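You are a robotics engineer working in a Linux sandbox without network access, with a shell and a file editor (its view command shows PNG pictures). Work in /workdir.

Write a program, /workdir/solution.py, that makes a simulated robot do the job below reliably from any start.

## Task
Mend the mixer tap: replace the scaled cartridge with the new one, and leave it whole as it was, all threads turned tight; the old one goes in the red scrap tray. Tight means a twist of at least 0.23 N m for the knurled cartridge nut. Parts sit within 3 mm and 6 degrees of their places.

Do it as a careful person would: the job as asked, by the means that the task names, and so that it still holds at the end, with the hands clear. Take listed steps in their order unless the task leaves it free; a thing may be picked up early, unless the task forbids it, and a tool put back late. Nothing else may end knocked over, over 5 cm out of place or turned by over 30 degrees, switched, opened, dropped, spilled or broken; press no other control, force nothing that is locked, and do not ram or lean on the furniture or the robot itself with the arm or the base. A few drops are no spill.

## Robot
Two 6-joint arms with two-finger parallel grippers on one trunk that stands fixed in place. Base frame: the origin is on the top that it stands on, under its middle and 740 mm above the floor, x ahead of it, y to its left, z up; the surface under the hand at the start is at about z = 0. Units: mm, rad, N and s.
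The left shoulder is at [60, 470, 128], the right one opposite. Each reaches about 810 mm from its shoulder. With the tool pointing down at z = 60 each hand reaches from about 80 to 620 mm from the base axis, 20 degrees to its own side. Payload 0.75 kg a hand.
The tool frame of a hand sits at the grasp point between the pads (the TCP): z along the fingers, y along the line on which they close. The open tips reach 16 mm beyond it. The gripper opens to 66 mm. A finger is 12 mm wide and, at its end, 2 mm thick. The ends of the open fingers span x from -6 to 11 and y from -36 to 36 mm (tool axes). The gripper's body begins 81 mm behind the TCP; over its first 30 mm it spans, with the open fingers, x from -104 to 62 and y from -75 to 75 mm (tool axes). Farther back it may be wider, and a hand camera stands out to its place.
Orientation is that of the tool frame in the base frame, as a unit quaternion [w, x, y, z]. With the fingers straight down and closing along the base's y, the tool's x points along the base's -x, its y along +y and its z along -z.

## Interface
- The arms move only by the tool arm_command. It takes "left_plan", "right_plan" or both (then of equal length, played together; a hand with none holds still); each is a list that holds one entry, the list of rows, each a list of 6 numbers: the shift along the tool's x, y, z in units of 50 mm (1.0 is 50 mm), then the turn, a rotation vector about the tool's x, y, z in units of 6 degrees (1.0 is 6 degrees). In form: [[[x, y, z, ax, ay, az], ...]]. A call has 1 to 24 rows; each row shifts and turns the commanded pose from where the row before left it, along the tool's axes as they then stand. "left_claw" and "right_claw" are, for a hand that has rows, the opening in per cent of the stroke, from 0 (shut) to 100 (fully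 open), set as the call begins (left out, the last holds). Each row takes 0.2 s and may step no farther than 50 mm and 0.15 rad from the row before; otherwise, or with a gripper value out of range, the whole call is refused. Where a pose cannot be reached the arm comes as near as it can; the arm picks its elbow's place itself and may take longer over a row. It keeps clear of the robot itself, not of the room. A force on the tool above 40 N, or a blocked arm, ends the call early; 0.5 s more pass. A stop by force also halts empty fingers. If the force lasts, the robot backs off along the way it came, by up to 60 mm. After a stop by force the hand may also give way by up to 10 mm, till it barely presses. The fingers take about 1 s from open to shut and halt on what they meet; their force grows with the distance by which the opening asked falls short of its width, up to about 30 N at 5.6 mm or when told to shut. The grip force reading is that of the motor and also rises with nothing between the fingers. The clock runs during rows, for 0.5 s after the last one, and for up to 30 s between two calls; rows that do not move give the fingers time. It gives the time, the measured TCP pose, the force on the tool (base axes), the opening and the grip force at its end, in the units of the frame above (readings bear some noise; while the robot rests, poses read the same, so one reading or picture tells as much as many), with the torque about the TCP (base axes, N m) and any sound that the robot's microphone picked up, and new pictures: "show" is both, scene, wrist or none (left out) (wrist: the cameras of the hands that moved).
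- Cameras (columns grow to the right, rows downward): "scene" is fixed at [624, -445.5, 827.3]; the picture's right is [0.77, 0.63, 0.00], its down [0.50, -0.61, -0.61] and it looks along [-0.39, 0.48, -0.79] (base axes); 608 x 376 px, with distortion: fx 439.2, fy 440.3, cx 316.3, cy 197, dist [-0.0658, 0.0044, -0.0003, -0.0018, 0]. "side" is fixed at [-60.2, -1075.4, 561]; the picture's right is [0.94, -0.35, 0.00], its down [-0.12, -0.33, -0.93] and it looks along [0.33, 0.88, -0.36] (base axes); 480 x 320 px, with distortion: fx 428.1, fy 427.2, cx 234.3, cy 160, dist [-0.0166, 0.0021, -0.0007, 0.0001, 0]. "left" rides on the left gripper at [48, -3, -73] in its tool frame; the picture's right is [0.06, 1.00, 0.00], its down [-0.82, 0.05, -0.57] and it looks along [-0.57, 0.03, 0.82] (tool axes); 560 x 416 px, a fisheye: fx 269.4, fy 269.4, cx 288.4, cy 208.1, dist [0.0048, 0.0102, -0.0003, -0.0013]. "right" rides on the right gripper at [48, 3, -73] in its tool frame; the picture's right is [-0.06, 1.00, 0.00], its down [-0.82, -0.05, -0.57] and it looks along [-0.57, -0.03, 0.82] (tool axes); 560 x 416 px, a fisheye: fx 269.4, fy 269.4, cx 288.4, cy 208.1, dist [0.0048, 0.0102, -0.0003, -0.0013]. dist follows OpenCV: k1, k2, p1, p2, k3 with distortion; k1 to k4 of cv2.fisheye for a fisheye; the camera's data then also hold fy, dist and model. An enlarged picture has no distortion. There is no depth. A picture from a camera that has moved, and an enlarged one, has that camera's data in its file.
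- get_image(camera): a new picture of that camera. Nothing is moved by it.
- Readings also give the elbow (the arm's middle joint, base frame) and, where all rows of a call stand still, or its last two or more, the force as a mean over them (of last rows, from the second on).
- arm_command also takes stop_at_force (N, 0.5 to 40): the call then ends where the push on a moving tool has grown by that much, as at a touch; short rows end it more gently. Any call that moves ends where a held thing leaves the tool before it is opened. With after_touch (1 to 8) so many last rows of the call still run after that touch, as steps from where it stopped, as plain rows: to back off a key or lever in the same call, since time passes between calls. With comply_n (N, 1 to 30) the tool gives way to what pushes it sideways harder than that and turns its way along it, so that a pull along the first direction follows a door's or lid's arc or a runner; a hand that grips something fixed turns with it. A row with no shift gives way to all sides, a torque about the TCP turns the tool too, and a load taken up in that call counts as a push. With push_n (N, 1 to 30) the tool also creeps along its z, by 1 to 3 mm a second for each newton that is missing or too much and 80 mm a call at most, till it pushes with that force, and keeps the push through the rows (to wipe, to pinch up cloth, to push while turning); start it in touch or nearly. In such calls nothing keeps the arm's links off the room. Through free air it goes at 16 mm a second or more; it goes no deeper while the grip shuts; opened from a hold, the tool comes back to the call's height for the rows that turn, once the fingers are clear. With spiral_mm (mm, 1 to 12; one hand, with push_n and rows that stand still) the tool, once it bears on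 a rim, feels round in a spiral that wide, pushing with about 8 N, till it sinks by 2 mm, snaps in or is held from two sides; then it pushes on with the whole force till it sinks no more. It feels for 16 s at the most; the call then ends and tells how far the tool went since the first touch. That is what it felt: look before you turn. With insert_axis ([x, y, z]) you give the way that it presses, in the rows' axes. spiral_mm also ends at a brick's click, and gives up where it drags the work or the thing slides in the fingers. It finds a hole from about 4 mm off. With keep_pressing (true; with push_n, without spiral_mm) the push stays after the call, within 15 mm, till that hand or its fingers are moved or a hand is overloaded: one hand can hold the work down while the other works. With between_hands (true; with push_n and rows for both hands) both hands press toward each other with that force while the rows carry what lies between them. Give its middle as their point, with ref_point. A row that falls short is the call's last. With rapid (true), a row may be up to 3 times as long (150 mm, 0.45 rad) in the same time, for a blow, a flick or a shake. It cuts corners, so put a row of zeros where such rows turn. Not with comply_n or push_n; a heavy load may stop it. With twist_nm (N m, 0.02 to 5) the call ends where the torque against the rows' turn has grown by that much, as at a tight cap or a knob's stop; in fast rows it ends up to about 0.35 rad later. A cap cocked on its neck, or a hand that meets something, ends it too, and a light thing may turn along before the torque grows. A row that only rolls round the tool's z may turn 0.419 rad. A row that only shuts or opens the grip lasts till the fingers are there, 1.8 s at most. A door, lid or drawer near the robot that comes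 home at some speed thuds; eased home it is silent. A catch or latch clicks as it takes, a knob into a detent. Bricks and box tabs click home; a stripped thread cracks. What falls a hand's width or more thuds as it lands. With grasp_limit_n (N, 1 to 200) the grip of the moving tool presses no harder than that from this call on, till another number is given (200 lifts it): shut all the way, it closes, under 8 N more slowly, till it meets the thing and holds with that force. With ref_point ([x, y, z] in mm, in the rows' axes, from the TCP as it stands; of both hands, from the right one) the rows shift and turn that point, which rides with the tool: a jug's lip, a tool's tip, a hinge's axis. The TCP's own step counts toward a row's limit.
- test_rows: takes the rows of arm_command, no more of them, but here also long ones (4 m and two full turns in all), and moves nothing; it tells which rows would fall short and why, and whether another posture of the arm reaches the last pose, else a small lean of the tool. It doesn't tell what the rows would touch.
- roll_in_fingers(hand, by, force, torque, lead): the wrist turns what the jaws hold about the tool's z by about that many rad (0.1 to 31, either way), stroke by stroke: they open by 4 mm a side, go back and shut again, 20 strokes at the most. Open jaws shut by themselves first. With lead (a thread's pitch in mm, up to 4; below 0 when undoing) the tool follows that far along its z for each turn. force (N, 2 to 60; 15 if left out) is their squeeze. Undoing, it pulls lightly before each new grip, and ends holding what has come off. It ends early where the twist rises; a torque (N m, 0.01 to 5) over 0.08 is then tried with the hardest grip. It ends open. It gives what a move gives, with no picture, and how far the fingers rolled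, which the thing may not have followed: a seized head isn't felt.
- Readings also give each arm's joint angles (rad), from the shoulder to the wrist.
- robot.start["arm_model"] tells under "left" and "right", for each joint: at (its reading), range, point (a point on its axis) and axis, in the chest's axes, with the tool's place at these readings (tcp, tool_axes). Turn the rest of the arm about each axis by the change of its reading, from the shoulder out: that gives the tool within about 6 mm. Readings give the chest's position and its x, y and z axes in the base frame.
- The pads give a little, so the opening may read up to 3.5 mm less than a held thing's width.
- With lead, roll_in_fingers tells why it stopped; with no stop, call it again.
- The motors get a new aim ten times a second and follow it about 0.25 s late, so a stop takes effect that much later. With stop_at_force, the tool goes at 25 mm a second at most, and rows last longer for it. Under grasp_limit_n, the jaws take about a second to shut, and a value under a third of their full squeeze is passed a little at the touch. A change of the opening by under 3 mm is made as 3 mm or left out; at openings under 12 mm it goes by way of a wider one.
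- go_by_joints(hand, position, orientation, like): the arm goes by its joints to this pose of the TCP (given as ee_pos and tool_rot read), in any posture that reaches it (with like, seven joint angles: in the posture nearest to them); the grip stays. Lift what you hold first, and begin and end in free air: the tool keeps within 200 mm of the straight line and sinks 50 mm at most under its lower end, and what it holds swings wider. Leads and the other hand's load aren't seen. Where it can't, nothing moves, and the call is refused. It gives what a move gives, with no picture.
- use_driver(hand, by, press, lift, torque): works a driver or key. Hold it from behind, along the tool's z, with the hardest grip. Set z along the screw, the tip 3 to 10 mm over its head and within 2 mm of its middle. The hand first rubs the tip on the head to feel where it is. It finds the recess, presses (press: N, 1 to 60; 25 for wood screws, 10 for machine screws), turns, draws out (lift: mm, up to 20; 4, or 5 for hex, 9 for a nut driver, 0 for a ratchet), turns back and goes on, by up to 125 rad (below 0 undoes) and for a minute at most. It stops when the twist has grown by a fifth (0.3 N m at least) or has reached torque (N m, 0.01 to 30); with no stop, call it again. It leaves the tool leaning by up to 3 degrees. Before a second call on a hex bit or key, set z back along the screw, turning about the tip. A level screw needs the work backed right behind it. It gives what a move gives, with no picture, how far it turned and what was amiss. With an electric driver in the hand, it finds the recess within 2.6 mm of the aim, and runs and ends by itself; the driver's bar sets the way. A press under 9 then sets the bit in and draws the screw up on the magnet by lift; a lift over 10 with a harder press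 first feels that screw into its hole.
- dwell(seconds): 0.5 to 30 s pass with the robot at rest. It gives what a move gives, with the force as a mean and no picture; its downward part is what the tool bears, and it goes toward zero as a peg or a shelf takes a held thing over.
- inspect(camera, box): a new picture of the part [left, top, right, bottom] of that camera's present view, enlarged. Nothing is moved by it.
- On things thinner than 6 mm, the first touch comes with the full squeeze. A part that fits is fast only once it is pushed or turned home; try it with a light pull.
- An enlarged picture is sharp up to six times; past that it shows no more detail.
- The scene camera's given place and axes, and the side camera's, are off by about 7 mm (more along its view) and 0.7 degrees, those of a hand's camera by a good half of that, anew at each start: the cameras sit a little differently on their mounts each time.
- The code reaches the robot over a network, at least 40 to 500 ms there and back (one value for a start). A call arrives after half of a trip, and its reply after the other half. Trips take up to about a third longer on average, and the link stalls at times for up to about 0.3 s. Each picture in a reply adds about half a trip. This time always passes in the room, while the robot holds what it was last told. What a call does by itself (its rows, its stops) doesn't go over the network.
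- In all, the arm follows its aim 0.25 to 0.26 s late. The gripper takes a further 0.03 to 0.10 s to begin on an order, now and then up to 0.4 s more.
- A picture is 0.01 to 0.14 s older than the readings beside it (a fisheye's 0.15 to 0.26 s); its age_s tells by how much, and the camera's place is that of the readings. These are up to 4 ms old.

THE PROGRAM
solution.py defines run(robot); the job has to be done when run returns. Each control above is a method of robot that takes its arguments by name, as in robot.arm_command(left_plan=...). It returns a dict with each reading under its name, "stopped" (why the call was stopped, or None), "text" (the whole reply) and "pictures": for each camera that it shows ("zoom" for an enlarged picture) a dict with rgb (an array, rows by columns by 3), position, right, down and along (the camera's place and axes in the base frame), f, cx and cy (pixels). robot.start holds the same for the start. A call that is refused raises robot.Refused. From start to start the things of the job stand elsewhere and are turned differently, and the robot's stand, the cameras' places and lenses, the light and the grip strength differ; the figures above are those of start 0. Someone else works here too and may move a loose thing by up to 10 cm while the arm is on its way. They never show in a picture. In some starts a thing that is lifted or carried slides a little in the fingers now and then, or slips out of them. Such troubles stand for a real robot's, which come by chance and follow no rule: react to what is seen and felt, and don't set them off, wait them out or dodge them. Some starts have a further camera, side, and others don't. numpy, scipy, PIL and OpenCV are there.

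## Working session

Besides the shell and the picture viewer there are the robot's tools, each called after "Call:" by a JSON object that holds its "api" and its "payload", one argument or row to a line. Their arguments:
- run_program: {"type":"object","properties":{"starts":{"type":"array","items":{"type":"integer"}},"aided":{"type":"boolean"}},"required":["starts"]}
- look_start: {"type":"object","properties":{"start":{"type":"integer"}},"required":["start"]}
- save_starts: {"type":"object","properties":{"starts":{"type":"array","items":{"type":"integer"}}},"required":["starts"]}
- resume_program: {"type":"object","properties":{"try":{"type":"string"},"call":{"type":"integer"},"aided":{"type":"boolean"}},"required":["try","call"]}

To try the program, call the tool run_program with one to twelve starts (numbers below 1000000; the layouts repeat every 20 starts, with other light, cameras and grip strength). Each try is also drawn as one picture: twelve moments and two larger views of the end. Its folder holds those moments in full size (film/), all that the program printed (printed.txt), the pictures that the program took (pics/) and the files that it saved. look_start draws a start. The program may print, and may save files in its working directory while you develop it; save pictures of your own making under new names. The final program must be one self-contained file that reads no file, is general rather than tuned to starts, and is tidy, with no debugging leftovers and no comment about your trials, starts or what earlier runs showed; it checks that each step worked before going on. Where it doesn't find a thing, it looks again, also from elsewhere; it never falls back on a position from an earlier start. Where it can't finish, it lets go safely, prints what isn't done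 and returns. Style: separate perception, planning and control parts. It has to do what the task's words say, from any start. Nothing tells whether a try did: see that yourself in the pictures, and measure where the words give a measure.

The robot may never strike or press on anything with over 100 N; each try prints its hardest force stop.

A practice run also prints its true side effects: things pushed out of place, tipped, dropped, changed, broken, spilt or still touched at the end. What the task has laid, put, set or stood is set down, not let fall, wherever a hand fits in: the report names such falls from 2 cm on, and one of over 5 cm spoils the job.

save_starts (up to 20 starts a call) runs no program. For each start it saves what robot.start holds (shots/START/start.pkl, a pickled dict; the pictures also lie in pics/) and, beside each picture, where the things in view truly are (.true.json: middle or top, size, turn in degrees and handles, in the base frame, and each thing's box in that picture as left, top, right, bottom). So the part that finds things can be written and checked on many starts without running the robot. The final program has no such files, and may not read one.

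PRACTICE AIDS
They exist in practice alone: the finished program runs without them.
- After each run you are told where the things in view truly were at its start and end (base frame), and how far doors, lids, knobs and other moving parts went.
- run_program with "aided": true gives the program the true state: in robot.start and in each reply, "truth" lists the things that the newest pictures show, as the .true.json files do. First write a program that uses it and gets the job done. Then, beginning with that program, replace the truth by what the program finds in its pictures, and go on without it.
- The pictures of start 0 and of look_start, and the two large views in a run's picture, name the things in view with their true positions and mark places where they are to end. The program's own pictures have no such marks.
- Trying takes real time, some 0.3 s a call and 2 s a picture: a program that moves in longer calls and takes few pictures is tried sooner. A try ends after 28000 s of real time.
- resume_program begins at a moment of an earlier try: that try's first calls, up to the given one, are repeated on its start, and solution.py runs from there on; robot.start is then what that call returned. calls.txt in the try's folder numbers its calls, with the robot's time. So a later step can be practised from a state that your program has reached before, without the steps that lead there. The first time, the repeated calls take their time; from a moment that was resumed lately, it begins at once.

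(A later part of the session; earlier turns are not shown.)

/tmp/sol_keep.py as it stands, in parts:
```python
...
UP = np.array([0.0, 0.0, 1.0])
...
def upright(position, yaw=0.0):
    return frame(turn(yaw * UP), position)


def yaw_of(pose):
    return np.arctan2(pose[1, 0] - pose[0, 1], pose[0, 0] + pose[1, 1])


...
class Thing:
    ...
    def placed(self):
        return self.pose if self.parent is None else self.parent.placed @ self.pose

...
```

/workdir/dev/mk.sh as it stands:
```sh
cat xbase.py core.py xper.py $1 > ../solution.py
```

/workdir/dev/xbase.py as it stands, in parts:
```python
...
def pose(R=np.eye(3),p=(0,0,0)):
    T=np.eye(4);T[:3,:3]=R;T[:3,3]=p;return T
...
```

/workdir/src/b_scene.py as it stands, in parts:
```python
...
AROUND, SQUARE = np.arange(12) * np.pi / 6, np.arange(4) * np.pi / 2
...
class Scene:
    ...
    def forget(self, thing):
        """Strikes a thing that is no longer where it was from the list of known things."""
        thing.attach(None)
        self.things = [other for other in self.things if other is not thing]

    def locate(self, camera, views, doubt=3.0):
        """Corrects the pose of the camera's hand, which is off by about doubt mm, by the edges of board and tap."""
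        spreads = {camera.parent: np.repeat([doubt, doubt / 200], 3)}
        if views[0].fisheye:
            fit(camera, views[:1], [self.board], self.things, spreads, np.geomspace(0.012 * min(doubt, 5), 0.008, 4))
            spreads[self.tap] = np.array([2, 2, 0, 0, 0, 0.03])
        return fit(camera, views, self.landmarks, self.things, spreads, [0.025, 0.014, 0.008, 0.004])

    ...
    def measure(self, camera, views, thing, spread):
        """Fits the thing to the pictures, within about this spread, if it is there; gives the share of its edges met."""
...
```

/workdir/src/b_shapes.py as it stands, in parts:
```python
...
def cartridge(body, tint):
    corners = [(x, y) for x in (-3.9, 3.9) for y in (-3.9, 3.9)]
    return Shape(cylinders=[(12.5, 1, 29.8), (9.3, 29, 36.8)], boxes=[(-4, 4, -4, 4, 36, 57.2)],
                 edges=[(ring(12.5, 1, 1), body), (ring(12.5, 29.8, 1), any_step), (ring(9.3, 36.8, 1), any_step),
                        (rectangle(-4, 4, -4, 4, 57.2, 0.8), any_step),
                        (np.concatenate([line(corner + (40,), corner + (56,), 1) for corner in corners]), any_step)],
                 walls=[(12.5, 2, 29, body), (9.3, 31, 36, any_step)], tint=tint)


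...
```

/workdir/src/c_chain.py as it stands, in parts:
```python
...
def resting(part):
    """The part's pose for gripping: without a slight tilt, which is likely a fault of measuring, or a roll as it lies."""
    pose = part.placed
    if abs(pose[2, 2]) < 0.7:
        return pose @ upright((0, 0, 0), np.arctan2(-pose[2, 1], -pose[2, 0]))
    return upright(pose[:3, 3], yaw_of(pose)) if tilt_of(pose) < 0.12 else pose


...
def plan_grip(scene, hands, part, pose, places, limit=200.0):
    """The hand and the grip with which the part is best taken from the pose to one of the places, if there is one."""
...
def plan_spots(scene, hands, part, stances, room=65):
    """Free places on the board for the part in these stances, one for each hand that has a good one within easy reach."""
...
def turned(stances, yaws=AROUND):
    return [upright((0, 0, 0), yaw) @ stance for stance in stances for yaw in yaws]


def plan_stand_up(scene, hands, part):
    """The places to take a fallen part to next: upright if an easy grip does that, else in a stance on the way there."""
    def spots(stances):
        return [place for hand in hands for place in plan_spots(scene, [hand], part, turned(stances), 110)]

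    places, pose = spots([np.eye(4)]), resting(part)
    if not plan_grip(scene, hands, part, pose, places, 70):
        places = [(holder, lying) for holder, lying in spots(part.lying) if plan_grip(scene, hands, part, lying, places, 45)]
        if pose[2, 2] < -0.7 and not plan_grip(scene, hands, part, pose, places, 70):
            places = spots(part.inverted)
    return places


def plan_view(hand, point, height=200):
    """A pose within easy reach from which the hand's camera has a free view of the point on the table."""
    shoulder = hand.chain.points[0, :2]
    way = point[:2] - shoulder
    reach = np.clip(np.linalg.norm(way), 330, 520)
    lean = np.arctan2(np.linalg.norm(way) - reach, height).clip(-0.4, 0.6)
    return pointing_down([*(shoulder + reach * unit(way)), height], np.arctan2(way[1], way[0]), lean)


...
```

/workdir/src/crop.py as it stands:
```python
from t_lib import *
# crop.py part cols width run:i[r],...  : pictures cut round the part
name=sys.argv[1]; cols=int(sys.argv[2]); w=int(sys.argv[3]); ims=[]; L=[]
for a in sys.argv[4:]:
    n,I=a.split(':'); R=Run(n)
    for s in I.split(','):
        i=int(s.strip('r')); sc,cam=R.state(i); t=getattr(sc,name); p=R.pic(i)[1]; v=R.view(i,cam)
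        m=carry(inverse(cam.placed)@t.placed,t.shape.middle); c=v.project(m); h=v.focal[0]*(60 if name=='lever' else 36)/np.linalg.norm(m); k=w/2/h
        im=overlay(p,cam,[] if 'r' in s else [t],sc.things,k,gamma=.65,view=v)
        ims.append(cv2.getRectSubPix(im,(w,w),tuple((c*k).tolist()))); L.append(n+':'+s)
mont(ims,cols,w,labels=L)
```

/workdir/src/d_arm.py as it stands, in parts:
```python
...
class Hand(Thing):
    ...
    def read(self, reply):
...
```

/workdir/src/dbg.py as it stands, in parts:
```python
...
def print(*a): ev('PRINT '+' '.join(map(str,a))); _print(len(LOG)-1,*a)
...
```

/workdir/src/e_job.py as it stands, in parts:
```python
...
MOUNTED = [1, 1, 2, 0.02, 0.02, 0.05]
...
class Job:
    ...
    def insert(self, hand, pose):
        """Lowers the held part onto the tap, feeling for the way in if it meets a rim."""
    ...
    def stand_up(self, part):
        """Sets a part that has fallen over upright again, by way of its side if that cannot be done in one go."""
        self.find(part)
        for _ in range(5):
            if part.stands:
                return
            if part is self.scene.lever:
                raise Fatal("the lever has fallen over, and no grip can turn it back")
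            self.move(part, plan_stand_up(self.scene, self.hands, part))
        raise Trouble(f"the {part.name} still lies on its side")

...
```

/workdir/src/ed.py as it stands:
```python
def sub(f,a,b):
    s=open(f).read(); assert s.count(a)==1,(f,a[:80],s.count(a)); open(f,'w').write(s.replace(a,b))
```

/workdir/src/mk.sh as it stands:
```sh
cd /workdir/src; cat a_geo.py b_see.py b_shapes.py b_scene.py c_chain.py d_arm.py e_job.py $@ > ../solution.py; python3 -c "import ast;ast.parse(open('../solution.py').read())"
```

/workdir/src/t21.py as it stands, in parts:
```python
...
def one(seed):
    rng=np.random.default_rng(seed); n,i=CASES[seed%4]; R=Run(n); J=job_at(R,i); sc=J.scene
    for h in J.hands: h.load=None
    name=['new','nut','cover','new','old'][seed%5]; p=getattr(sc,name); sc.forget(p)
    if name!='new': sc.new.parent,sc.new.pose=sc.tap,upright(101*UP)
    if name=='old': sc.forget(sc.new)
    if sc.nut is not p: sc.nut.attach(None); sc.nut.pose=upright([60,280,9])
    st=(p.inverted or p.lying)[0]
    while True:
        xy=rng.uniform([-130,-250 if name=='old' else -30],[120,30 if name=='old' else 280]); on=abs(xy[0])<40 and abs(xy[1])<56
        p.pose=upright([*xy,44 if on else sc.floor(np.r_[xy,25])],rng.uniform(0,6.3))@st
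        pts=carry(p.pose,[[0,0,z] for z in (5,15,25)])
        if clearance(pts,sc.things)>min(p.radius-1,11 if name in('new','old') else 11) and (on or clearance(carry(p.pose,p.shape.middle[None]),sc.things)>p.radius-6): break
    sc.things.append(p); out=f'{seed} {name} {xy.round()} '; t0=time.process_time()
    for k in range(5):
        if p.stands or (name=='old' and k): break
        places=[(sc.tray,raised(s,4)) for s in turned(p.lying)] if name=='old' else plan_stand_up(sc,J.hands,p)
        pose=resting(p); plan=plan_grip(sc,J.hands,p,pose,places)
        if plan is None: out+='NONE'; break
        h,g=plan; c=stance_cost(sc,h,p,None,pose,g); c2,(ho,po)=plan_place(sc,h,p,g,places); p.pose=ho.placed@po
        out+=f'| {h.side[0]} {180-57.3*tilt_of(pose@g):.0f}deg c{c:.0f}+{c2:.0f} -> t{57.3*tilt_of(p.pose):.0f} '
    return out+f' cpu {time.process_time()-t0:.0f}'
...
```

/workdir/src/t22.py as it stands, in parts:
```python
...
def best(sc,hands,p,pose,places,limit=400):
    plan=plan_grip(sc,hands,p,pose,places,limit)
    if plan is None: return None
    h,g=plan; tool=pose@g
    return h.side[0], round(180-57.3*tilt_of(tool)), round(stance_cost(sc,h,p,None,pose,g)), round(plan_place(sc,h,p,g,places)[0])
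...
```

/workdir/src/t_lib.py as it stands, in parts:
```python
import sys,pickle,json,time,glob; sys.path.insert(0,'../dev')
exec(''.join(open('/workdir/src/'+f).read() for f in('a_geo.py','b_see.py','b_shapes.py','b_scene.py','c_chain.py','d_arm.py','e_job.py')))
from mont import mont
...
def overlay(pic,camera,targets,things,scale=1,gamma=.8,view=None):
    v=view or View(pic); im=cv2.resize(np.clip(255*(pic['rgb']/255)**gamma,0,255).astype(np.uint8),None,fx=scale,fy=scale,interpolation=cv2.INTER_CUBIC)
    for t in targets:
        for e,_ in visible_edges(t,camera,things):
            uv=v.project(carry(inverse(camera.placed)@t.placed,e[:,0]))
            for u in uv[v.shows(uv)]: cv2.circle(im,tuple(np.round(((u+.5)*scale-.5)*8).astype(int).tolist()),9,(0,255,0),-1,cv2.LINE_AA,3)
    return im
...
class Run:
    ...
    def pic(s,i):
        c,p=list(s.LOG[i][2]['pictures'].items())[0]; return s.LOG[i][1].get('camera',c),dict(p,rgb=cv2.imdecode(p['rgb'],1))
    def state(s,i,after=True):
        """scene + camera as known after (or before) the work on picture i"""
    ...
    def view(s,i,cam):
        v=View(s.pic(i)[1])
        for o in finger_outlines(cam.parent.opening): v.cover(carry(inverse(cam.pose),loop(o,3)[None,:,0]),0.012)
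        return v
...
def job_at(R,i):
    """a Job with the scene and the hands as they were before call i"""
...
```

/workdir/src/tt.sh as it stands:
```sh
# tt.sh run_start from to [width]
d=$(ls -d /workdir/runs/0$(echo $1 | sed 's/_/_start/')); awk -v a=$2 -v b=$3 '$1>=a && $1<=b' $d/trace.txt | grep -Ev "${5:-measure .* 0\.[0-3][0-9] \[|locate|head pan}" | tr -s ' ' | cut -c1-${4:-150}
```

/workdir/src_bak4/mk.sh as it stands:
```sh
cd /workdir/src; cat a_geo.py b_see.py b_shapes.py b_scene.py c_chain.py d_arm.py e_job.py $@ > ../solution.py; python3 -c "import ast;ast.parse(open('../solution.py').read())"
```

```bash
cd /workdir/src; python3 - <<'EOF'
from ed import sub
sub('c_chain.py','''def plan_stand_up(scene, hands, part):
    """The places to take a fallen part to next: upright if an easy grip does that, else in a stance on the way there."""''','''def plan_stand_up(scene, hands, part, limit):
    """The places to take a fallen part to next: upright if the cost limit allows, else in a stance on the way there."""''')
sub('c_chain.py','''    if not plan_grip(scene, hands, part, pose, places, 70):
        places = [(holder''','''    if not plan_grip(scene, hands, part, pose, places, limit):
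        places = [(holder''')
sub('c_chain.py','''not plan_grip(scene, hands, part, pose, places, 70):''','''not plan_grip(scene, hands, part, pose, places, limit):''')
sub('e_job.py','''        for _ in range(5):
            if part.stands:''','''        for limit in range(70, 200, 30):
            if part.stands:''')
sub('e_job.py','plan_stand_up(self.scene, self.hands, part))','plan_stand_up(self.scene, self.hands, part, limit))')
sub('t21.py','plan_stand_up(sc,J.hands,p)','plan_stand_up(sc,J.hands,p,70+30*k)')
EOF
cat t_lib.py | head -30; cat > /tmp/s.py <<'EOF'
import sys; sys.path.insert(0,'/workdir/src')
from t21 import *
if __name__=='__main__':
    for o in Pool(2).imap(one,[6,16,22,26]): print(o,flush=True)
EOF
time python3 /tmp/s.py
```

```text
import sys,pickle,json,time,glob; sys.path.insert(0,'../dev')
exec(''.join(open('/workdir/src/'+f).read() for f in('a_geo.py','b_see.py','b_shapes.py','b_scene.py','c_chain.py','d_arm.py','e_job.py')))
from mont import mont
np.set_printoptions(precision=2,suppress=True,linewidth=200)
def overlay(pic,camera,targets,things,scale=1,gamma=.8,view=None):
    v=view or View(pic); im=cv2.resize(np.clip(255*(pic['rgb']/255)**gamma,0,255).astype(np.uint8),None,fx=scale,fy=scale,interpolation=cv2.INTER_CUBIC)
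    for t in targets:
        for e,_ in visible_edges(t,camera,things):
            uv=v.project(carry(inverse(camera.placed)@t.placed,e[:,0]))
            for u in uv[v.shows(uv)]: cv2.circle(im,tuple(np.round(((u+.5)*scale-.5)*8).astype(int).tolist()),9,(0,255,0),-1,cv2.LINE_AA,3)
    return im
def start(s):
    S=pickle.load(open(f'../shots/{s}/start.pkl','rb')); T={}
    for c in S['pictures']:
        for t in json.load(open(f'../shots/{s}/pics/000_{c}.true.json'))['things']: T[t['name']]=t
    return S,T
def rpose(r,h): w,x,y,z=r[h+'_tool_rot']; return frame(Rotation.from_quat([x,y,z,w]).as_matrix(),r[h+'_ee_pos'])
class Run:
    def __init__(s,name):
        a,b=(name.split('_')+['*'])[:2]; s.dir=sorted(glob.glob(f'/workdir/runs/{int(a):03d}_start{b}'))[0]
        s.LOG,s.EV=pickle.load(open(s.dir+'/log.pkl','rb'))
    def pic(s,i):
        c,p=list(s.LOG[i][2]['pictures'].items())[0]; return s.LOG[i][1].get('camera',c),dict(p,rgb=cv2.imdecode(p['rgb'],1))
    def state(s,i,after=True):
        """scene + camera as known after (or before) the work on picture i"""
        if after:
            j=i
            while j+1<len(s.LOG) and s.LOG[j+1][0]=='inspect' and s.LOG[j][0]=='get_image': j+=1
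            E=[e for e in s.EV if e[0]==j and e[1].strip().startswith(('measure','locate'))]; S=E[-1][2] if E else s.LOG[i][3]
        else: S=s.LOG[i][3]
6 nut [-36. 276.] | l 3deg c1+1 -> t180 | l 45deg c43+31 -> t90 | l 51deg c20+3 -> t0  cpu 39
16 nut [ 12. 104.] | l 21deg c0+1 -> t180 | l 9deg c0+0 -> t180 | l 3deg c1+1 -> t180 | l 3deg c1+1 -> t180 | l 3deg c1+1 -> t180  cpu 107
22 cover [ 33. 112.] | l 3deg c2+1 -> t180 | l 3deg c1+1 -> t180 | l 39deg c75+43 -> t90 | l 45deg c22+1 -> t0  cpu 62
26 nut [ 48. 222.] | l 3deg c0+1 -> t180 | l 3deg c1+1 -> t180 | l 39deg c78+19 -> t90 | l 51deg c20+3 -> t0  cpu 57
real	2m39.586s
user	4m25.831s
sys	0m0.171s
```

```bash
cd /workdir/src; cat t18.py; cat t9.py; cat t13.py; ls ../runs | tail -40 | tr '\n' ' '
```

```text
# re-runs the logged first measurements of parts with the present models: t18.py cover,lever [runs]
from t_lib import *
import re
from multiprocessing import Pool
src=open('e_job.py').read(); exec(src[src.index('STANDING ='):src.index('THREAD, STROKE')])
ATTR={'cover':'cover','lever':'lever','nut':'nut','new cartridge':'new','old cartridge':'old'}
def run(d):
    R=Run(d.split('/')[-1].replace('start','')); out=[]; seen=set()
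    for k,(i,t,_) in enumerate(R.EV):
        m=re.match(r' *measure ([a-z ]+) (\S+)',t)
        if not m or ATTR.get(m[1]) not in sys.argv[1].split(',') or R.LOG[i][0]!='inspect' or i in seen or not R.EV[k-1][1].strip().startswith('locate') or R.EV[k-1][0]!=i: continue
        seen.add(i); sc,cam=R.state(i,False); th=getattr(sc,ATTR[m[1]])
        if th not in sc.things: continue
        wide=R.LOG[i-1][0]=='get_image'; views=[R.view(j,cam) for j in range(i-wide,i+1)]; sc.locate(cam,views,3 if wide else 1.5)
        kind='tap' if th.parent is sc.tap else 'board' if th.parent is None else 'hand'
        sp={'tap':THREADED if th is sc.nut else MOUNTED,'board':STANDING,'hand':HELD if th.sides!=4 else HELD[:5]+[0]}[kind]
        s=sc.measure(cam,views,th,sp); g=gap(th.pose,(R.EV[k][2][th.name][0]))
        out.append((th.name,kind,float(m[2]),s,th.pose[2,3]-th.seat,np.hypot(*th.pose[:2,3]),57*tilt_of(th.pose),np.linalg.norm(g[:3]),57*np.linalg.norm(g[3:]),d[-11:].split('/')[-1].replace('start','').lstrip('0')+':%d'%i))
    return out
D=[d for r in (sys.argv[2:] or ['035']) for d in sorted(glob.glob(f'/workdir/runs/{r}_start*')) if not d.endswith('83')]
res=sum(Pool(2).map(run,D),[])
for key in sorted({r[:2] for r in res}):
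    v=[r for r in res if r[:2]==key]; a=np.array([r[2:9] for r in v]); P=lambda c,q:np.percentile(a[:,c],q)
    print(*key,len(v),'old',P(0,[0,10,50]),'new',P(1,[0,10,50]),('z %s xy %s tilt %s'%(P(2,[0,10,50,90,100]),P(3,[50,90,100]),P(4,[50,90,100])) if key[1]=='tap' else ''),'change',P(5,[50,100]),P(6,[50,100]),[r[9] for r in sorted(v,key=lambda r:r[3])[:3]])
from t_lib import *
import re
from multiprocessing import Pool
NAMES={'lever':('lever','mixer lever'),'cover':('cover','cartridge cover'),'nut':('nut','knurled cartridge nut'),'old c':('old','scaled cartridge'),'new c':('new','new cartridge')}
def cases():
    C=[]
    for d in sorted(glob.glob('/workdir/runs/033_*')):
        for l in open(d+'/printed.txt'):
            m=re.match(r'(\w+(?: c)?) \[.*-> \[(.*?)\] tilt (\d+) .* \[(\d+), (\d+)\]',l)
            if m: C+=[('33_'+d.split('start')[1],m[1],np.array(m[2].split(),float),int(m[3]),int(m[k])) for k in(4,5)]
    return C
RUNS={}
def setup(c):
    n,name,p,tilt,i=c; R=RUNS.setdefault(n,None) or Run(n); RUNS[n]=R
    sc,cam=R.state(i,False); part=getattr(sc,NAMES[name][0]); part.parent=None
    o=R.truth(0)['cartridge cover']['centre']
    for k in range(i,i-12,-1):
        t=R.truth(k).get(NAMES[name][1])
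        if t: p[:]=np.array(t['centre'])-[o[0],o[1],0]; break
    return R,sc,cam,part
def one(c):
    R,sc,cam,part=setup(c); n,name,p,tilt,i=c; t0=time.process_time()
    P=sc.likely_places(cam,R.view(i-1,cam),part); rank=next((k for k,q in enumerate(P) if np.hypot(*(q-p)[:2])<(45 if name=='lever' else 25)),-1)
    S=[]; m=sc.measure
    def mm(*a): r=m(*a); S.append(round(float(r),2)); return r
    sc.measure=mm; ok=sc.recognise(cam,R.view(i,cam),part,P[rank] if rank>=0 else np.r_[p[:2]+8,25])
    mid=carry(part.placed,[-29*(name=='lever'),0,part.height/2]); im=overlay(R.pic(i)[1],cam,[part] if ok else [],sc.things,.7,view=R.view(i,cam))
    return c,rank,ok,S,round(57.3*tilt_of(part.placed)),(mid-p).round(),round(time.process_time()-t0,1),im
if __name__=='__main__':
    C=[c for c in cases() if c[1][:3] in sys.argv[1].split(',') or sys.argv[1]=='all']; res=Pool(2).map(one,C); ims=[];L=[]
    for c,rank,ok,S,t,d,cpu,im in sorted(res,key=lambda r:(r[0][1],r[0][3])):
        bad=bool(rank<0 or not ok or abs(t-c[3])>10 or np.hypot(*d[:2])>6)
        if bad or len(sys.argv)>2: print(c[0],c[4],c[1],c[3],'rank',rank,ok,' '.join('%d'%(100*s) for s in S),t,d,cpu,'BAD'*bad)
        if bad or (len(sys.argv)>2 and c[3]>0): ims.append(im); L.append(f'{c[0]}:{c[4]}')
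    print(len(res),'ranks',np.bincount([r[1]+1 for r in res]),'min best',min(max(r[3]) for r in res if r[2]),'cpu',max(r[6] for r in res))
    if ims: mont(ims[:20],5,384,labels=L[:20])
# offline regression test of the start-up perception on the saved starts: t13.py [noside] [quick]
from t_lib import *
from multiprocessing import Pool
exec(''.join(open(f).read() for f in('c_chain.py','d_arm.py','e_job.py')))
class Robot: pass
def one(s):
    if isinstance(s,str):
        S=dict(Run(s).LOG[0][2]); S['pictures']={c:dict(p,rgb=cv2.imdecode(p['rgb'],1)) for c,p in S['pictures'].items()}; tap=np.array({'35_83':[270,30,0],'35_79':[370,-20,0]}[s])
    else: S,T=start(s); tap=np.array(T['grey work board']['centre'])+[10,0,-11]
    if 'noside' in sys.argv: S['pictures'].pop('side',0)
    r=Robot(); r.start=S; j=Job(r); F=[]; la=j.locate_hands
    def err(H): return max(np.linalg.norm(gap(h.pose,frame(position=-tap)@rpose(S,h.side))[:3]) for h in H)
    def spy(*a): f=la(*a); F.append((round(f[0]),round(err(f[1])))); return f
    j.locate_hands=spy; t=time.process_time()
    try: j.survey()
    except Exception as e: return s,None,F
    H=j.hands; b=inverse(H[0].base)
    return s,[np.hypot(*(b[:2,3]-tap[:2])),abs(57*yaw_of(b)),err(H),(j.hand_near(np.zeros(3)).side=='left')!=(tap[1]>0),time.process_time()-t],F
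res=Pool(2).map(one,['35_83','35_79',37]+list(range(1000,1006)) if 'quick' in sys.argv else ['35_83','35_79']+list(range(40))+list(range(1000,1060)))
print('failed',[(s,F) for s,a,F in res if a is None]); ok=[r for r in res if r[1]]; A=np.array([a for _,a,_ in ok])
for k,n in enumerate('base yaw hand wronghand cpu'.split()): print(n,np.percentile(A[:,k],[50,90,100]),[ok[i][0] for i in np.argsort(-A[:,k])[:3]])
print('lowest best',sorted((max(F),s) for s,_,F in res if F and not isinstance(s,str))[:6]); print('best wrong',sorted([(f,str(s)) for s,_,F in res for f in F if f[1]>25])[-8:])
034_start67 034_start68 034_start69 034_start70 034_start71 035_start72 035_start73 035_start74 035_start75 035_start76 035_start77 035_start78 035_start79 035_start80 035_start81 035_start82 035_start83 039_start84 039_start85 039_start86 039_start87 039_start88 039_start89 039_start90 039_start91 039_start92 039_start93 039_start94 039_start95 040_start95 041_start93 042_start93 043_start40 043_start41 043_start43 043_start45 043_start46 043_start50 043_start52 043_start55 
```

```bash
cd /workdir/src; cat > /tmp/s.py <<'EOF'
import sys; sys.path.insert(0,'/workdir/src')
from t22 import *
R=Run('39_91'); J=job_at(R,275); sc=J.scene
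for h in J.hands: h.load=None
p=sc.nut; sc.forget(p); sc.new.parent,sc.new.pose=sc.tap,upright(101*UP); sc.things.append(p)
def spots(stances):
    return [place for hand in J.hands for place in plan_spots(sc, [hand], p, turned(stances), 110)]
up=spots([np.eye(4)]); ly=spots(p.lying); inv=spots(p.inverted)
good=[(h,l) for h,l in ly if plan_grip(sc,J.hands,p,l,up,45)]
for _,l in inv[:12:2]+inv[12::2]: print(l[:3,3], best(sc,J.hands,p,l,good))
print([(t.name,t.placed[:3,3]) for t in sc.things])
EOF
time python3 /tmp/s.py
```

```text
[-20. 280.  35.] ('l', 45, 52, 13)
[-20. 280.  35.] ('l', 45, 25, 13)
[-20. 280.  35.] ('l', 39, 112, 10)
[-20. 280.  35.] ('l', 39, 7, 10)
[-20. 280.  35.] ('l', 39, 8, 10)
[-20. 280.  35.] None
[-100.  260.   35.] ('l', 39, 8, 10)
[-100.  260.   35.] ('l', 39, 8, 10)
[-100.  260.   35.] ('l', 39, 113, 10)
[-100.  260.   35.] ('l', 45, 10, 13)
[-100.  260.   35.] None
[-100.  260.   35.] None
[('board', array([0., 0., 0.])), ('tap', array([-0.2 ,  0.43,  0.  ])), ('lever', array([ 40.66, 159.3 ,   8.75])), ('cover', array([  59.6 , -239.78,    8.1 ])), ('old cartridge', array([ -62.33, -205.21,   13.61])), ('scrap tray', array([ -63.05, -204.76,    9.  ])), ('new cartridge', array([ -0.2 ,   0.43, 101.  ])), ('nut', array([ 60.16, 279.96,   8.57]))]
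real	0m41.775s
user	0m41.828s
sys	0m0.091s
```

```bash
cd /workdir/src; python3 - <<'EOF'
from ed import sub
s=open('c_chain.py').read()
a=s.index('    places, pose = spots([np.eye(4)]), resting(part)'); b=s.index('def plan_view')
s=s[:a]+'''    places, pose = spots([np.eye(4)]), resting(part)
    if plan_grip(scene, hands, part, pose, places, limit):
        return places
    places = [(holder, lying) for holder, lying in spots(part.lying) if plan_grip(scene, hands, part, lying, places, 45)]
    if pose[2, 2] > -0.7:
        return places
    places = [(holder, lying @ upright((0, 0, 0), roll)) for holder, lying in places for roll in AROUND[:6]]
    return places if plan_grip(scene, hands, part, pose, places, limit) else spots(part.inverted)


'''+s[b:]
open('c_chain.py','w').write(s)
EOF
cat > /tmp/s.py <<'EOF'
import sys; sys.path.insert(0,'/workdir/src')
from t21 import *
if __name__=='__main__':
    for o in Pool(2).imap(one,[6,16,22,26,1,2,7,11]): print(o,flush=True)
EOF
time python3 /tmp/s.py; time python3 t13.py quick
```

```text
6 nut [-36. 276.] | l 39deg c8+19 -> t90 | l 51deg c20+3 -> t0  cpu 20
16 nut [ 12. 104.] | l 21deg c0+1 -> t180 | l 39deg c7+10 -> t90 | l 51deg c10+2 -> t0  cpu 43
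22 cover [ 33. 112.] | l 3deg c2+1 -> t180 | l 39deg c31+43 -> t90 | l 45deg c22+1 -> t0  cpu 41
26 nut [ 48. 222.] | l 39deg c20+19 -> t90 | l 51deg c20+3 -> t0  cpu 20
1 nut [ -2. 265.] | l 45deg c13+13 -> t90 | l 51deg c30+2 -> t0  cpu 23
2 cover [-107.  156.] | r 39deg c6+14 -> t90 | r 39deg c11+9 -> t0  cpu 21
7 cover [ 26. 248.] | l 45deg c47+9 -> t90 | l 51deg c11+1 -> t0  cpu 23
11 nut [-123.   16.] | r 39deg c13+19 -> t90 | r 51deg c19+3 -> t0  cpu 16
failed []
base [ 7.52 10.61 13.83] [1003, '35_83', 1001]
yaw [0.23 1.13 1.79] [37, '35_79', 1003]
hand [ 9.69 13.65 27.43] [37, 1003, 1004]
wronghand [0. 0. 0.] ['35_83', '35_79', 37]
cpu [4.11 4.18 4.3 ] ['35_83', 1004, 1005]
lowest best [((395, 27), 37), ((519, 7), 1000), ((559, 10), 1005), ((580, 10), 1003), ((615, 10), 1002), ((627, 8), 1001)]
best wrong [((225, 52), '1001'), ((232, 39), '1000'), ((233, 90), '35_83'), ((279, 50), '37'), ((395, 27), '37')]
real	1m48.809s
user	3m28.310s
sys	0m0.232s

real	0m20.835s
user	0m35.060s
sys	0m2.709s
```

```bash
cd /workdir/src; time python3 t18.py new,old 039; time python3 t9.py all
```

```text
new cartridge board 24 old [0.8  0.83 0.88] new [0.8  0.83 0.87]  change [0.01 0.02] [0.04 0.16] ['39_92:233', '39_94:237', '39_88:256']
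new cartridge hand 24 old [0.7  0.76 0.83] new [0.65 0.74 0.83]  change [0.03 3.1 ] [0.02 2.74] ['39_92:248', '39_91:248', '39_87:249']
new cartridge tap 12 old [0.83 0.85 0.86] new [0.84 0.86 0.87] z [-1.01 -0.87 -0.2   0.58  0.66] xy [0.63 0.93 0.95] tilt [0.53 0.84 0.92] change [0.03 0.06] [0.02 0.25] ['39_87:267', '39_95:269', '39_92:269']
old cartridge board 12 old [0.72 0.79 0.86] new [0.7  0.82 0.87]  change [0.08 0.32] [0.08 0.69] ['39_89:225', '39_88:245', '39_87:222']
old cartridge hand 12 old [0.72 0.75 0.84] new [0.71 0.76 0.85]  change [0.02 1.13] [0.02 0.36] ['39_93:204', '39_94:215', '39_89:213']
old cartridge tap 25 old [0.67 0.73 0.8 ] new [0.26 0.7  0.81] z [-0.92 -0.68 -0.31  0.76  0.99] xy [0.66 1.42 1.82] tilt [0.75 1.04 1.3 ] change [0.05 2.03] [0.07 2.95] ['39_95:191', '39_88:208', '39_92:191']
33_43 75 cover 90 rank -1 True 43 43 81 43 38 90 [-1.  3.  1.] 2.1 BAD
33_43 79 cover 90 rank -1 False 49 39 30 41 46 0 [ -31. -137.   92.] 2.2 BAD
33_50 74 cover 151 rank 0 False 51 44 45 48 59 0 [ 76. 177.  87.] 2.2 BAD
33_50 78 cover 151 rank 0 True 54 57 52 46 69 180 [-1. -6. -7.] 2.2 BAD
33_46 75 cover 180 rank -1 True 28 65 71 49 25 90 [ 6. -2.  7.] 2.0 BAD
33_46 79 cover 180 rank -1 True 19 50 61 56 44 90 [11. -6.  7.] 2.0 BAD
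33_45 37 lever 90 rank 0 False 32 34 33 53 53 55 42 51 27 41 33 46 0 [ -74. -257.  131.] 7.1 BAD
33_45 41 lever 90 rank 0 False 26 33 31 50 49 46 33 26 36 39 34 41 0 [ -74. -257.  131.] 7.0 BAD
33_50 35 lever 90 rank 0 False 39 39 47 0 [-48. -77. 112.] 5.6 BAD
33_50 39 lever 90 rank 0 True 38 45 34 67 62 63 90 [ -4.  -6. -19.] 5.7 BAD
98 ranks [ 4 90  3  1] min best 0.61 cpu 7.2
real	0m12.153s
user	0m23.094s
sys	0m0.409s

real	2m44.460s
user	5m4.320s
sys	0m1.556s
```

```bash
cd /workdir/src; diff ../src_bak4/b_shapes.py b_shapes.py; diff ../src_bak4/b_scene.py b_scene.py; diff ../src_bak4/b_see.py b_see.py; cp b_shapes.py /tmp/b_shapes.py; sed -i 's/, (9.3, 31, 36, any_step)\]/]/' b_shapes.py; python3 t18.py new,old 039; cp /tmp/b_shapes.py b_shapes.py; python3 crop.py old 3 500 39_95:191 39_88:208 39_92:191
```

```text
6c6
< BOARD_TOP, TRAY_FLOOR = 9.0, 4.0
---
> BOARD_TOP, TRAY_FLOOR, BLOCK_TOP = 9.0, 4.0, 44.0
15c15
< TRAY = Shape(boxes=[(-42, 42, -55, 55, 0, 22)],
---
> TRAY = Shape(boxes=[(-42, -38, -55, 55, 0, 22), (38, 42, -55, 55, 0, 22), (-42, 42, -55, -51, 0, 22), (-42, 42, 51, 55, 0, 22)],
40c40
<                  walls=[(12.5, 2, 29, body)], tint=tint)
---
>                  walls=[(12.5, 2, 29, body), (9.3, 31, 36, any_step)], tint=tint)
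12c12
<     headings. It may be mounted in any of the turns.
---
>     headings. It may be mounted in any of the turns. It is laid once a hand has set it down, as against let it fall.
18a19
>         self.laid, self.failed_grips = False, []
33c34
<         return np.hypot(*off[:2]) < 2.5 and abs(off[2]) < 2.5 and max(turned, tilt_of(self.pose)) < np.radians(4.5)
---
>         return np.hypot(*off[:2]) < 2.5 and off[2] < 2.5 and max(turned, tilt_of(self.pose)) < np.radians(4.5)
60a62,64
>         """The height of what a thing at this point would rest on."""
>         if point[2] > BLOCK_TOP:
>             return BLOCK_TOP
63a68,72
>     def has_room(self, thing, pose):
>         """Tells whether the thing could rest at the pose: not inside the tap, and not in the air beside it."""
>         way = self.tap.shape.distance(carry(inverse(self.tap.pose) @ pose, thing.shape.middle[None]))[0]
>         return 6 < way and (way < 35 or carry(pose, thing.shape.middle)[2] < BLOCK_TOP)
> 
111a121,123
>         if not erect and thing.sides == 4 and thing.parent is None:
>             rolls = np.outer(steps(np.pi / 4, 0.1), np.r_[0, 0, 0, thing.pose[:3, 2]])
>             search(camera, views[-1], thing, self.things, thing, rolls, 0.6 * mm, 400)
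136,138c148,149
<             if other is not self.tray:
<                 inward = inverse(other.placed)
<                 free &= ~other.shape.hides(carry(inward, points), carry(inward, eye), 5)
---
>             inward = inverse(other.placed)
>             free &= ~other.shape.hides(carry(inward, points), carry(inward, eye), 5)
155c166,167
<         return places
---
>         ledge = carry(self.tap.pose, [0, np.copysign(42, eye[1] - self.tap.pose[1, 3]), BLOCK_TOP + 16])
>         return places + [ledge] * bool(thing.pose[2, 3] > BLOCK_TOP - 5 and np.linalg.norm(ledge - eye) < 300)
169a182
>         poses = [pose for pose in poses if self.has_room(thing, pose)]
new cartridge board 24 old [0.8  0.83 0.88] new [0.8  0.83 0.88]  change [0. 0.] [0. 0.] ['39_92:233', '39_94:237', '39_91:229']
new cartridge hand 24 old [0.7  0.76 0.83] new [0.7  0.76 0.83]  change [0. 0.] [0. 0.] ['39_87:249', '39_91:248', '39_90:254']
new cartridge tap 12 old [0.83 0.85 0.86] new [0.83 0.85 0.87] z [-1.02 -0.83 -0.22  0.54  0.63] xy [0.63 0.91 0.95] tilt [0.54 0.82 0.91] change [0. 0.] [0. 0.] ['39_87:267', '39_95:269', '39_94:271']
old cartridge board 12 old [0.72 0.79 0.86] new [0.69 0.82 0.87]  change [0.07 0.33] [0.12 0.63] ['39_89:225', '39_88:245', '39_87:222']
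old cartridge hand 12 old [0.72 0.75 0.84] new [0.72 0.75 0.84]  change [0. 0.] [0. 0.] ['39_93:204', '39_94:215', '39_89:213']
old cartridge tap 25 old [0.67 0.73 0.8 ] new [0.26 0.71 0.8 ] z [-0.96 -0.74 -0.22  0.89  1.1 ] xy [0.7  1.44 1.84] tilt [0.73 1.03 1.28] change [0.   0.66] [0.   2.95] ['39_95:191', '39_88:208', '39_92:191']
```

```bash
cd /workdir/src; sh tt.sh 39_95 186 194 200; python3 t9.py old,new v | cut -c1-150 > /tmp/with.txt; sed -i 's/, (9.3, 31, 36, any_step)\]/]/' b_shapes.py; python3 t9.py old,new v | cut -c1-150 > /tmp/without.txt; cp /tmp/b_shapes.py b_shapes.py; grep -v ' c 0 rank' /tmp/with.txt; echo; grep -v ' c 0 rank' /tmp/without.txt
```

```text
188 travel(right hand,[ 1.6 -0.4 200.5],32) miss [-1.5 -0.8 0.5 0.4 0.1 -0.1] q [ 1.01 0.53 0.95 0.25 1.4 -0.65]
191 measure old cartridge 0.81 [ 1.4 1.6 100.8] y2 t0.8 d[ 0. 0.6 -0.2 0.8 -0. 2.8]
193 creep [ 1.4 1.1 178.3] True: 10.5/22/2.8 2.2/2/0.6 0.7/0/0.6
33_46 239 new c 90 rank 0 True 28 39 37 87 86 88 90 [ 3.  0. -0.] 2.8 
33_46 243 new c 90 rank 0 True 42 40 43 89 90 89 90 [ 2.  1. -0.] 2.6 
33_52 234 new c 90 rank 0 True 34 35 34 78 67 46 90 [ 1. -0. -0.] 2.7 
33_52 238 new c 90 rank 0 True 24 33 24 80 65 72 90 [ 0.  0. -0.] 2.6 
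33_55 247 new c 90 rank 0 True 33 32 34 88 89 88 90 [ 1.  1. -0.] 2.7 
33_55 251 new c 90 rank 0 True 39 37 31 80 80 52 90 [ 1.  0. -0.] 2.6 
33_41 243 new c 95 rank 0 True 52 53 52 77 90 [ 1.  0. -8.] 2.1 
33_41 247 new c 95 rank 0 True 46 50 46 76 67 79 90 [ 1.  2. -8.] 2.4 
33_50 211 old c 88 rank 0 True 56 50 51 88 88 89 90 [-1.  1. -1.] 2.6 
33_50 215 old c 88 rank 0 True 56 56 52 89 90 89 90 [-0. -0. -2.] 2.6 
33_41 213 old c 90 rank 0 True 39 39 39 82 69 76 90 [ 0.  1. -0.] 2.6 
33_41 217 old c 90 rank 0 True 55 46 52 82 84 65 90 [-1. -0. -0.] 2.9 
33_43 206 old c 90 rank 0 True 52 49 47 83 86 62 90 [ 0.  1. -0.] 2.5 
33_43 210 old c 90 rank 0 True 54 51 55 86 85 83 90 [ 0.  0. -0.] 2.5 
33_45 205 old c 90 rank 0 True 52 54 51 93 92 54 90 [ 0.  0. -0.] 2.5 
33_45 209 old c 90 rank 0 True 59 53 48 88 87 61 90 [-1.  0. -0.] 2.6 
33_46 208 old c 90 rank 0 True 55 53 56 82 57 65 90 [ 0.  0. -0.] 2.7 
33_46 212 old c 90 rank 0 True 52 61 56 91 64 56 90 [-0. -0. -0.] 2.6 
33_52 204 old c 90 rank 0 True 48 46 41 74 70 70 90 [-0.  1. -0.] 2.8 
33_52 208 old c 90 rank 0 True 43 56 56 71 60 68 90 [-0. -0. -0.] 2.9 
33_55 216 old c 90 rank 0 True 48 56 51 83 67 60 90 [-0.  1. -0.] 2.9 
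33_55 220 old c 90 rank 0 True 52 48 50 84 92 52 90 [-0.  0. -0.] 2.9 
33_56 200 old c 90 rank 0 True 42 44 46 89 70 74 90 [-0.  1. -0.] 2.7 
33_56 204 old c 90 rank 0 True 43 43 45 84 93 74 90 [-0.  1. -0.] 2.9 
33_57 214 old c 90 rank 0 True 56 56 56 90 86 59 90 [ 0.  0. -0.] 2.9 
33_57 218 old c 90 rank 0 True 50 64 61 91 95 71 90 [-0.  0. -0.] 2.5 
33_58 213 old c 90 rank 0 True 60 64 56 86 86 56 90 [ 0.  0. -0.] 2.5 
33_58 217 old c 90 rank 0 True 44 56 46 80 88 56 90 [ 1. -1. -0.] 2.8 
38 ranks [ 0 38] min best 0.71 cpu 2.9

33_46 239 new c 90 rank 0 True 30 39 35 87 85 87 90 [ 3.  0. -0.] 2.3 
33_46 243 new c 90 rank 0 True 42 43 42 89 88 88 90 [ 1.  1. -0.] 2.2 
33_52 234 new c 90 rank 0 True 32 33 34 78 63 45 90 [ 1. -0. -0.] 2.5 
33_52 238 new c 90 rank 0 True 25 34 25 80 66 79 90 [ 0.  0. -0.] 2.6 
33_55 247 new c 90 rank 0 True 34 33 28 88 88 88 90 [ 2.  1. -0.] 2.4 
33_55 251 new c 90 rank 0 True 32 37 38 80 65 54 90 [ 1.  0. -0.] 2.4 
33_41 243 new c 95 rank 0 False 53 51 52 0 [  1. -83.  -1.] 2.2 BAD
33_41 247 new c 95 rank 0 True 44 42 42 75 67 76 90 [ 1.  2. -8.] 2.2 
33_50 211 old c 88 rank 0 True 46 50 51 87 89 88 90 [ 1.  0. -1.] 2.4 
33_50 215 old c 88 rank 0 True 56 57 52 89 63 88 90 [-1. -0. -1.] 2.5 
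33_41 213 old c 90 rank 0 True 38 38 39 83 69 52 90 [ 0.  1. -0.] 2.6 
33_41 217 old c 90 rank 0 True 55 44 55 82 83 66 90 [-1. -0. -0.] 2.6 
33_43 206 old c 90 rank 0 True 49 48 52 85 87 61 90 [ 0.  1. -0.] 2.4 
33_43 210 old c 90 rank 0 True 56 53 56 85 85 83 90 [ 0.  0. -0.] 2.6 
33_45 205 old c 90 rank 0 True 51 54 51 93 93 52 90 [-0. -1. -0.] 2.5 
33_45 209 old c 90 rank 0 True 56 52 47 87 87 62 90 [-1.  0. -0.] 2.5 
33_46 208 old c 90 rank 0 True 56 52 56 82 59 64 90 [ 0.  0. -0.] 2.4 
33_46 212 old c 90 rank 0 True 53 53 61 90 67 56 90 [-0. -0. -0.] 2.5 
33_52 204 old c 90 rank 0 True 48 48 41 71 70 82 90 [-0.  1. -0.] 2.5 
33_52 208 old c 90 rank 0 True 45 56 56 70 59 68 90 [-0. -0. -0.] 2.6 
33_55 216 old c 90 rank 0 True 55 51 55 82 71 61 90 [-0.  1. -0.] 2.4 
33_55 220 old c 90 rank 0 True 56 48 49 83 91 51 90 [-0.  0. -0.] 2.6 
33_56 200 old c 90 rank 0 True 42 47 43 90 72 74 90 [-0.  1. -0.] 2.5 
33_56 204 old c 90 rank 0 True 45 45 45 84 76 73 90 [-1.  1. -0.] 2.7 
33_57 214 old c 90 rank 0 True 56 55 56 90 90 64 90 [-0.  0. -0.] 2.6 
33_57 218 old c 90 rank 0 True 51 54 63 90 94 73 90 [-0.  0. -0.] 2.5 
33_58 213 old c 90 rank 0 True 60 59 63 86 87 47 90 [ 1.  0. -0.] 2.3 
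33_58 217 old c 90 rank 0 True 46 60 48 81 87 56 90 [ 1. -1. -0.] 2.5 
38 ranks [ 0 38] min best 0.7 cpu 2.7
```

```bash
cd /workdir/src; sed -i 's/, (9.3, 31, 36, any_step)\]/]/' b_shapes.py; sed -n 30,80p t_lib.py; cat > /tmp/s.py <<'EOF'
import sys; sys.path.insert(0,'/workdir/src')
from t_lib import *
R=Run('39_95'); i=191
print([(e[0],e[1][:100]) for e in R.EV if 188<=e[0]<=192])
for trial in range(2):
    sc,cam=R.state(i,False); th=sc.old
    views=[R.view(j,cam) for j in range(i-1,i+1)]; print(sc.locate(cam,views,3).values())
    print(th.pose[:3,3],57*yaw_of(th.pose),[t.name for t in sc.things])
    print(sc.measure(cam,views,th,MOUNTED),th.pose[:3,3],57*yaw_of(th.pose))
im=overlay(R.pic(i)[1],cam,[th],sc.things,1.5); cv2.imwrite('/workdir/v/a.png',im[...,::-1])
EOF
python3 /tmp/s.py
```

```text
        else: S=s.LOG[i][3]
        sc=Scene(); N={t.name:t for t in vars(sc).values() if isinstance(t,Thing)}; cams={}
        for h in('left','right'):
            H=N[h+' hand']=Thing(h+' hand',Shape(),S[h+' hand'][0]); H.opening=S[h+' hand'][2]; cams[h]=Thing('camera',Shape(),S[h+' hand'][1],H)
        sc.things=[N[n] for n in S if not n.endswith('hand')]
        for t in sc.things: t.pose,t.parent=S[t.name][0],N.get(S[t.name][1])
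        sc.N=N
        return sc,cams[s.LOG[i][1]['camera']]
    def view(s,i,cam):
        v=View(s.pic(i)[1])
        for o in finger_outlines(cam.parent.opening): v.cover(carry(inverse(cam.pose),loop(o,3)[None,:,0]),0.012)
        return v
    def show(s,i,w=600,raw=False):
        sc,cam=s.state(i); p=s.pic(i)[1]
        return overlay(p,cam,[] if raw else sc.things,sc.things,w/p['rgb'].shape[1],view=s.view(i,cam))
    def truth(s,i):
        return {t['name']:t for t in s.LOG[i][2].get('truth',[])}
def job_at(R,i):
    """a Job with the scene and the hands as they were before call i"""
    class Rb: Refused=RuntimeError
    rb=Rb(); st=dict(R.LOG[0][2]); st['pictures']={c:dict(p,rgb=cv2.imdecode(p['rgb'],1)) for c,p in st['pictures'].items()}; rb.start=st
    S=R.LOG[i][3]; r=next(l[2] for l in R.LOG[i-1::-1] if 'left_ee_pos' in l[2]); J=Job(rb); sc=J.scene
    o=next(l for l in open(R.dir+'/trace.txt') if 'locate' in l); base=None
    ee=np.array(st['left_ee_pos'])+st['right_ee_pos']; S0=next(l[3] for l in R.LOG if l[3] and 'left hand' in l[3]); d=(ee-S0['left hand'][0][:3,3]-S0['right hand'][0][:3,3])/2
    base=inverse(upright([220+50*round((d[0]-220)/50),-20+50*round((d[1]+20)/50),0]))
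    N={t.name:t for t in vars(sc).values() if isinstance(t,Thing)}
    for h in('left','right'):
        H=N[h+' hand']=Hand(rb,h,base,st); H.read(r); H.pose=S[h+' hand'][0]; H.learn(False); H.camera.pose=S[h+' hand'][1]; J.hands.append(H)
    sc.things=[N[n] for n in S if not n.endswith('hand')]
    for t in sc.things: t.pose,t.parent=S[t.name][0],N.get(S[t.name][1])
    return J
[(188, '      travel(right hand,[  1.6  -0.4 200.5],32) miss [-1.5 -0.8  0.5  0.4  0.1 -0.1] q [ 1.01  0.53 '), (191, '      locate W b 0.37/63 t 0.19/121 d[ 0.6  0.1 -0.1 -0.1  0.6 -0.7] tap [2.1 0.2] -1.1'), (191, '      locate W b 1.00/89 t 0.84/268 d[-13.    0.   -0.   -1.   -2.5   0.9] tap [1.4 0.9] -0.8'), (191, '      locate W b 1.00/89 t 0.84/267 d[-0.1  0.1  0.  -0.  -0.  -0. ] tap [1.4 0.9] -0.8'), (191, '      measure old cartridge 0.81 [  1.4   1.6 100.8] y2 t0.8 d[ 0.   0.6 -0.2  0.8 -0.   2.8]')]
dict_values([(np.float64(0.3684210526315789), np.int64(63)), (np.float64(0.18818040435458788), np.int64(121)), (np.float64(0.19902912621359223), np.int64(82))])
[  0.   0. 101.] 0.0 ['board', 'tap', 'cover', 'nut', 'old cartridge', 'scrap tray', 'new cartridge', 'lever']
0.25980392156862747 [  0.   0. 101.] 0.0
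dict_values([(np.float64(0.3684210526315789), np.int64(63)), (np.float64(0.18818040435458788), np.int64(121)), (np.float64(0.19902912621359223), np.int64(82))])
[  0.   0. 101.] 0.0 ['board', 'tap', 'cover', 'nut', 'old cartridge', 'scrap tray', 'new cartridge', 'lever']
0.25980392156862747 [  0.   0. 101.] 0.0
```

```bash
cd /workdir/src; sh mk.sh dbg.py; cat dbg.py | head -80; cat rep.py
```

```text
import pickle, time, traceback, functools
np.set_printoptions(precision=1,suppress=True,linewidth=220)
LOG=[]; EV=[]; DEPTH=[0]; JOB=[None]; T0=time.time()
def pack(r):
    r=dict(r)
    if r.get('pictures'): r['pictures']={c:dict(p,rgb=cv2.imencode('.png',np.asarray(p['rgb']))[1]) for c,p in r['pictures'].items()}
    return r
def state():
    j=JOB[0]
    if j is None: return None
    s=j.scene; S={t.name:(t.pose.copy(),t.parent and t.parent.name) for t in s.things}
    for h in j.hands: S[h.name]=(h.pose.copy(),h.camera.pose,h.opening)
    return S
class Spy:
    def __init__(s,robot): s._r=robot; s.start=robot.start; s.Refused=robot.Refused; LOG.append(('start',{},pack(robot.start),None))
    def __getattr__(s,name):
        def f(**k):
            st=state(); r=getattr(s._r,name)(**k); LOG.append((name,k,pack(r),st))
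            x=extra(r) if name=='arm_command' else []
            if x: ev('  !! '+' | '.join(x)[:260])
            return r
        return f
def extra(r): return [l for l in r['text'].split('\n') if l and not l.startswith(('stops so far','left_','right_','chest','clock','left joints','right joints','truth','head pan'))]
def ev(t): EV.append((len(LOG)-1,'  '*DEPTH[0]+t,state()))
def short(a):
    if isinstance(a,Thing): return a.name
    if isinstance(a,np.ndarray) and a.shape==(4,4): return '%s'%a[:3,3]
    if isinstance(a,(list,tuple,np.ndarray,View,Scene,Job)): return ''
    return '%.3g'%a if isinstance(a,float) else str(a)
def where(t): P=t.placed; return '%s y%.0f t%.1f'%(P[:3,3],57.3*yaw_of(P),57.3*tilt_of(P))
def trace(cls,name,after=None,head=True):
    f=getattr(cls,name)
    @functools.wraps(f)
    def g(self,*a,**k):
        t=name+'('+','.join(x for x in map(short,a) if x)+')'
        if head: ev(t); DEPTH[0]+=1
        try: r=f(self,*a,**k)
        finally: DEPTH[0]-=head
        if after: ev(('= ' if head else t+' ')+after(self,r,*a,**k))
        return r
    setattr(cls,name,g)
for n in 'survey pick insert move approach unscrew tighten grip_nut press_home recover stand_up seek seek_on_tap'.split():
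    if hasattr(Job,n): trace(Job,n)
trace(Job,'travel',lambda s,r,h,g,*a,**k:'miss %s q %s'%(gap(g,h.pose)*[1,1,1,57,57,57],np.array2string(h.joints,precision=2)),False)
trace(Hand,'set_fingers',lambda s,r,*a:'-> %.1f at %s'%(s.opening,s.pose[:3,3]),False)
trace(Hand,'press',lambda s,r,*a,**k:'%s %s'%(k,where(s.load or s)),False)
trace(Hand,'roll',lambda s,r,*a,**k:'q6 %.3f Tz %.2f at %s'%(s.joints[5],s.twist,s.pose[:3,3]),False)
trace(Hand,'bear',lambda s,r,*a:'%s F%.0f'%(s.pose[:3,3],s.push),False)
trace(Hand,'tug',lambda s,r,*a:'%s'%(s.pose[:3,3]),False)
trace(Scene,'follow_tap',lambda s,r,*a:where(s.tap))
trace(Scene,'recognise',lambda s,r,c,v,t,p:'%s %s'%(p,r),False)
_measure=Scene.measure
def measure(s,c,v,t,*a,**k):
    p=t.pose; r=_measure(s,c,v,t,*a,**k); ev('measure %s %.2f %s d%s'%(t.name,r,where(t),gap(t.pose,p)*[1,1,1,57,57,57])+(' inhand %s'%carry(t.pose,t.hold*UP) if isinstance(t.parent,Hand) else '')); return r
Scene.measure=measure
_locate=Scene.locate
def locate(s,c,v,*a,**k):
    p=c.parent.pose; r=_locate(s,c,v,*a,**k); ev('locate %s b %.2f/%d t %.2f/%d d%s tap %s %.1f'%('W' if v[0].fisheye else 'z',*r[s.board],*r[s.tap],gap(c.parent.pose,p)*[1,1,1,57,57,57],s.tap.pose[:2,3],57.3*yaw_of(s.tap.pose))); return r
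Scene.locate=locate
_creep,_follow,TRACK=Hand.creep,Hand.follow,[]
def follow(s,*a,**k): r=_follow(s,*a,**k); TRACK.append(((s.load or s).placed,s.push)); return r
def creep(s,goal,*a,**k):
    TRACK[:]=[((s.load or s).placed,s.push)]; r='exc'
    try: r=_creep(s,goal,*a,**k); return r
    finally: ev('creep %s %s: '%(goal[:3,3],r)+' '.join('%.1f/%.0f/%.1f%s'%(np.hypot(*g[:2]),-g[2],57*np.linalg.norm(g[3:]),'[F%.0f]'%f if abs(f)>9 else '') for g,f in((gap(goal,p),f) for p,f in TRACK)))
Hand.creep,Hand.follow=creep,follow
_init=Job.__init__
def init(s,robot): _init(s,robot); JOB[0]=s
Job.__init__=init
_print=print
def print(*a): ev('PRINT '+' '.join(map(str,a))); _print(len(LOG)-1,*a)
_run=run
def run(robot):
    try: _run(Spy(robot))
    except Exception: print(traceback.format_exc()[-1500:])
    finally:
        open('trace.txt','w').write('\n'.join('%d %s'%e[:2] for e in EV)+'\n'); pickle.dump((LOG,EV),open('log.pkl','wb'))
        _print('calls',len(LOG),'pics',sum(1 for l in LOG if l[2].get('pictures')),'clock',[l[2]['clock'] for l in LOG if 'clock' in l[2]][-1],'real %.0f cpu %.0f'%(time.time()-T0,time.process_time()))
from t_lib import *
# compact report of runs: rep.py 31 [starts]
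for d in sorted(glob.glob(f'/workdir/runs/{int(sys.argv[1]):03d}_start*'),key=lambda d:int(d.split('start')[1])):
    s=d.split('start')[1]
    if sys.argv[2:] and s not in sys.argv[2:]: continue
    L=open(d+'/trace.txt').read().split('\n'); print('==',s)
    tw=[l.split('Tz')[1].split()[0] for l in L if 'roll(-0.025' in l]
    for l in L:
        t=' '.join(l.split())
        if 'PRINT' in t or 'press(' in t or 'follow_tap' in t or ('!!' in t and 'heard: snap' not in t and 'heard: pop' not in t and 'torque grew' not in t): print('  ',t[:150])
    low=[(l.split()[0],l.split('measure ')[1].split('[')[0]) for l in L if 'measure ' in l and 0.4<float(l.split('[')[0].split()[-1])<0.58]
    print('   twists',' '.join(tw),'| bear',[l.split('bear(')[1].split(')')[0] for l in L if 'bear(-' in l][-1:],'| low',' '.join(a+':'+b.strip() for a,b in low))
```

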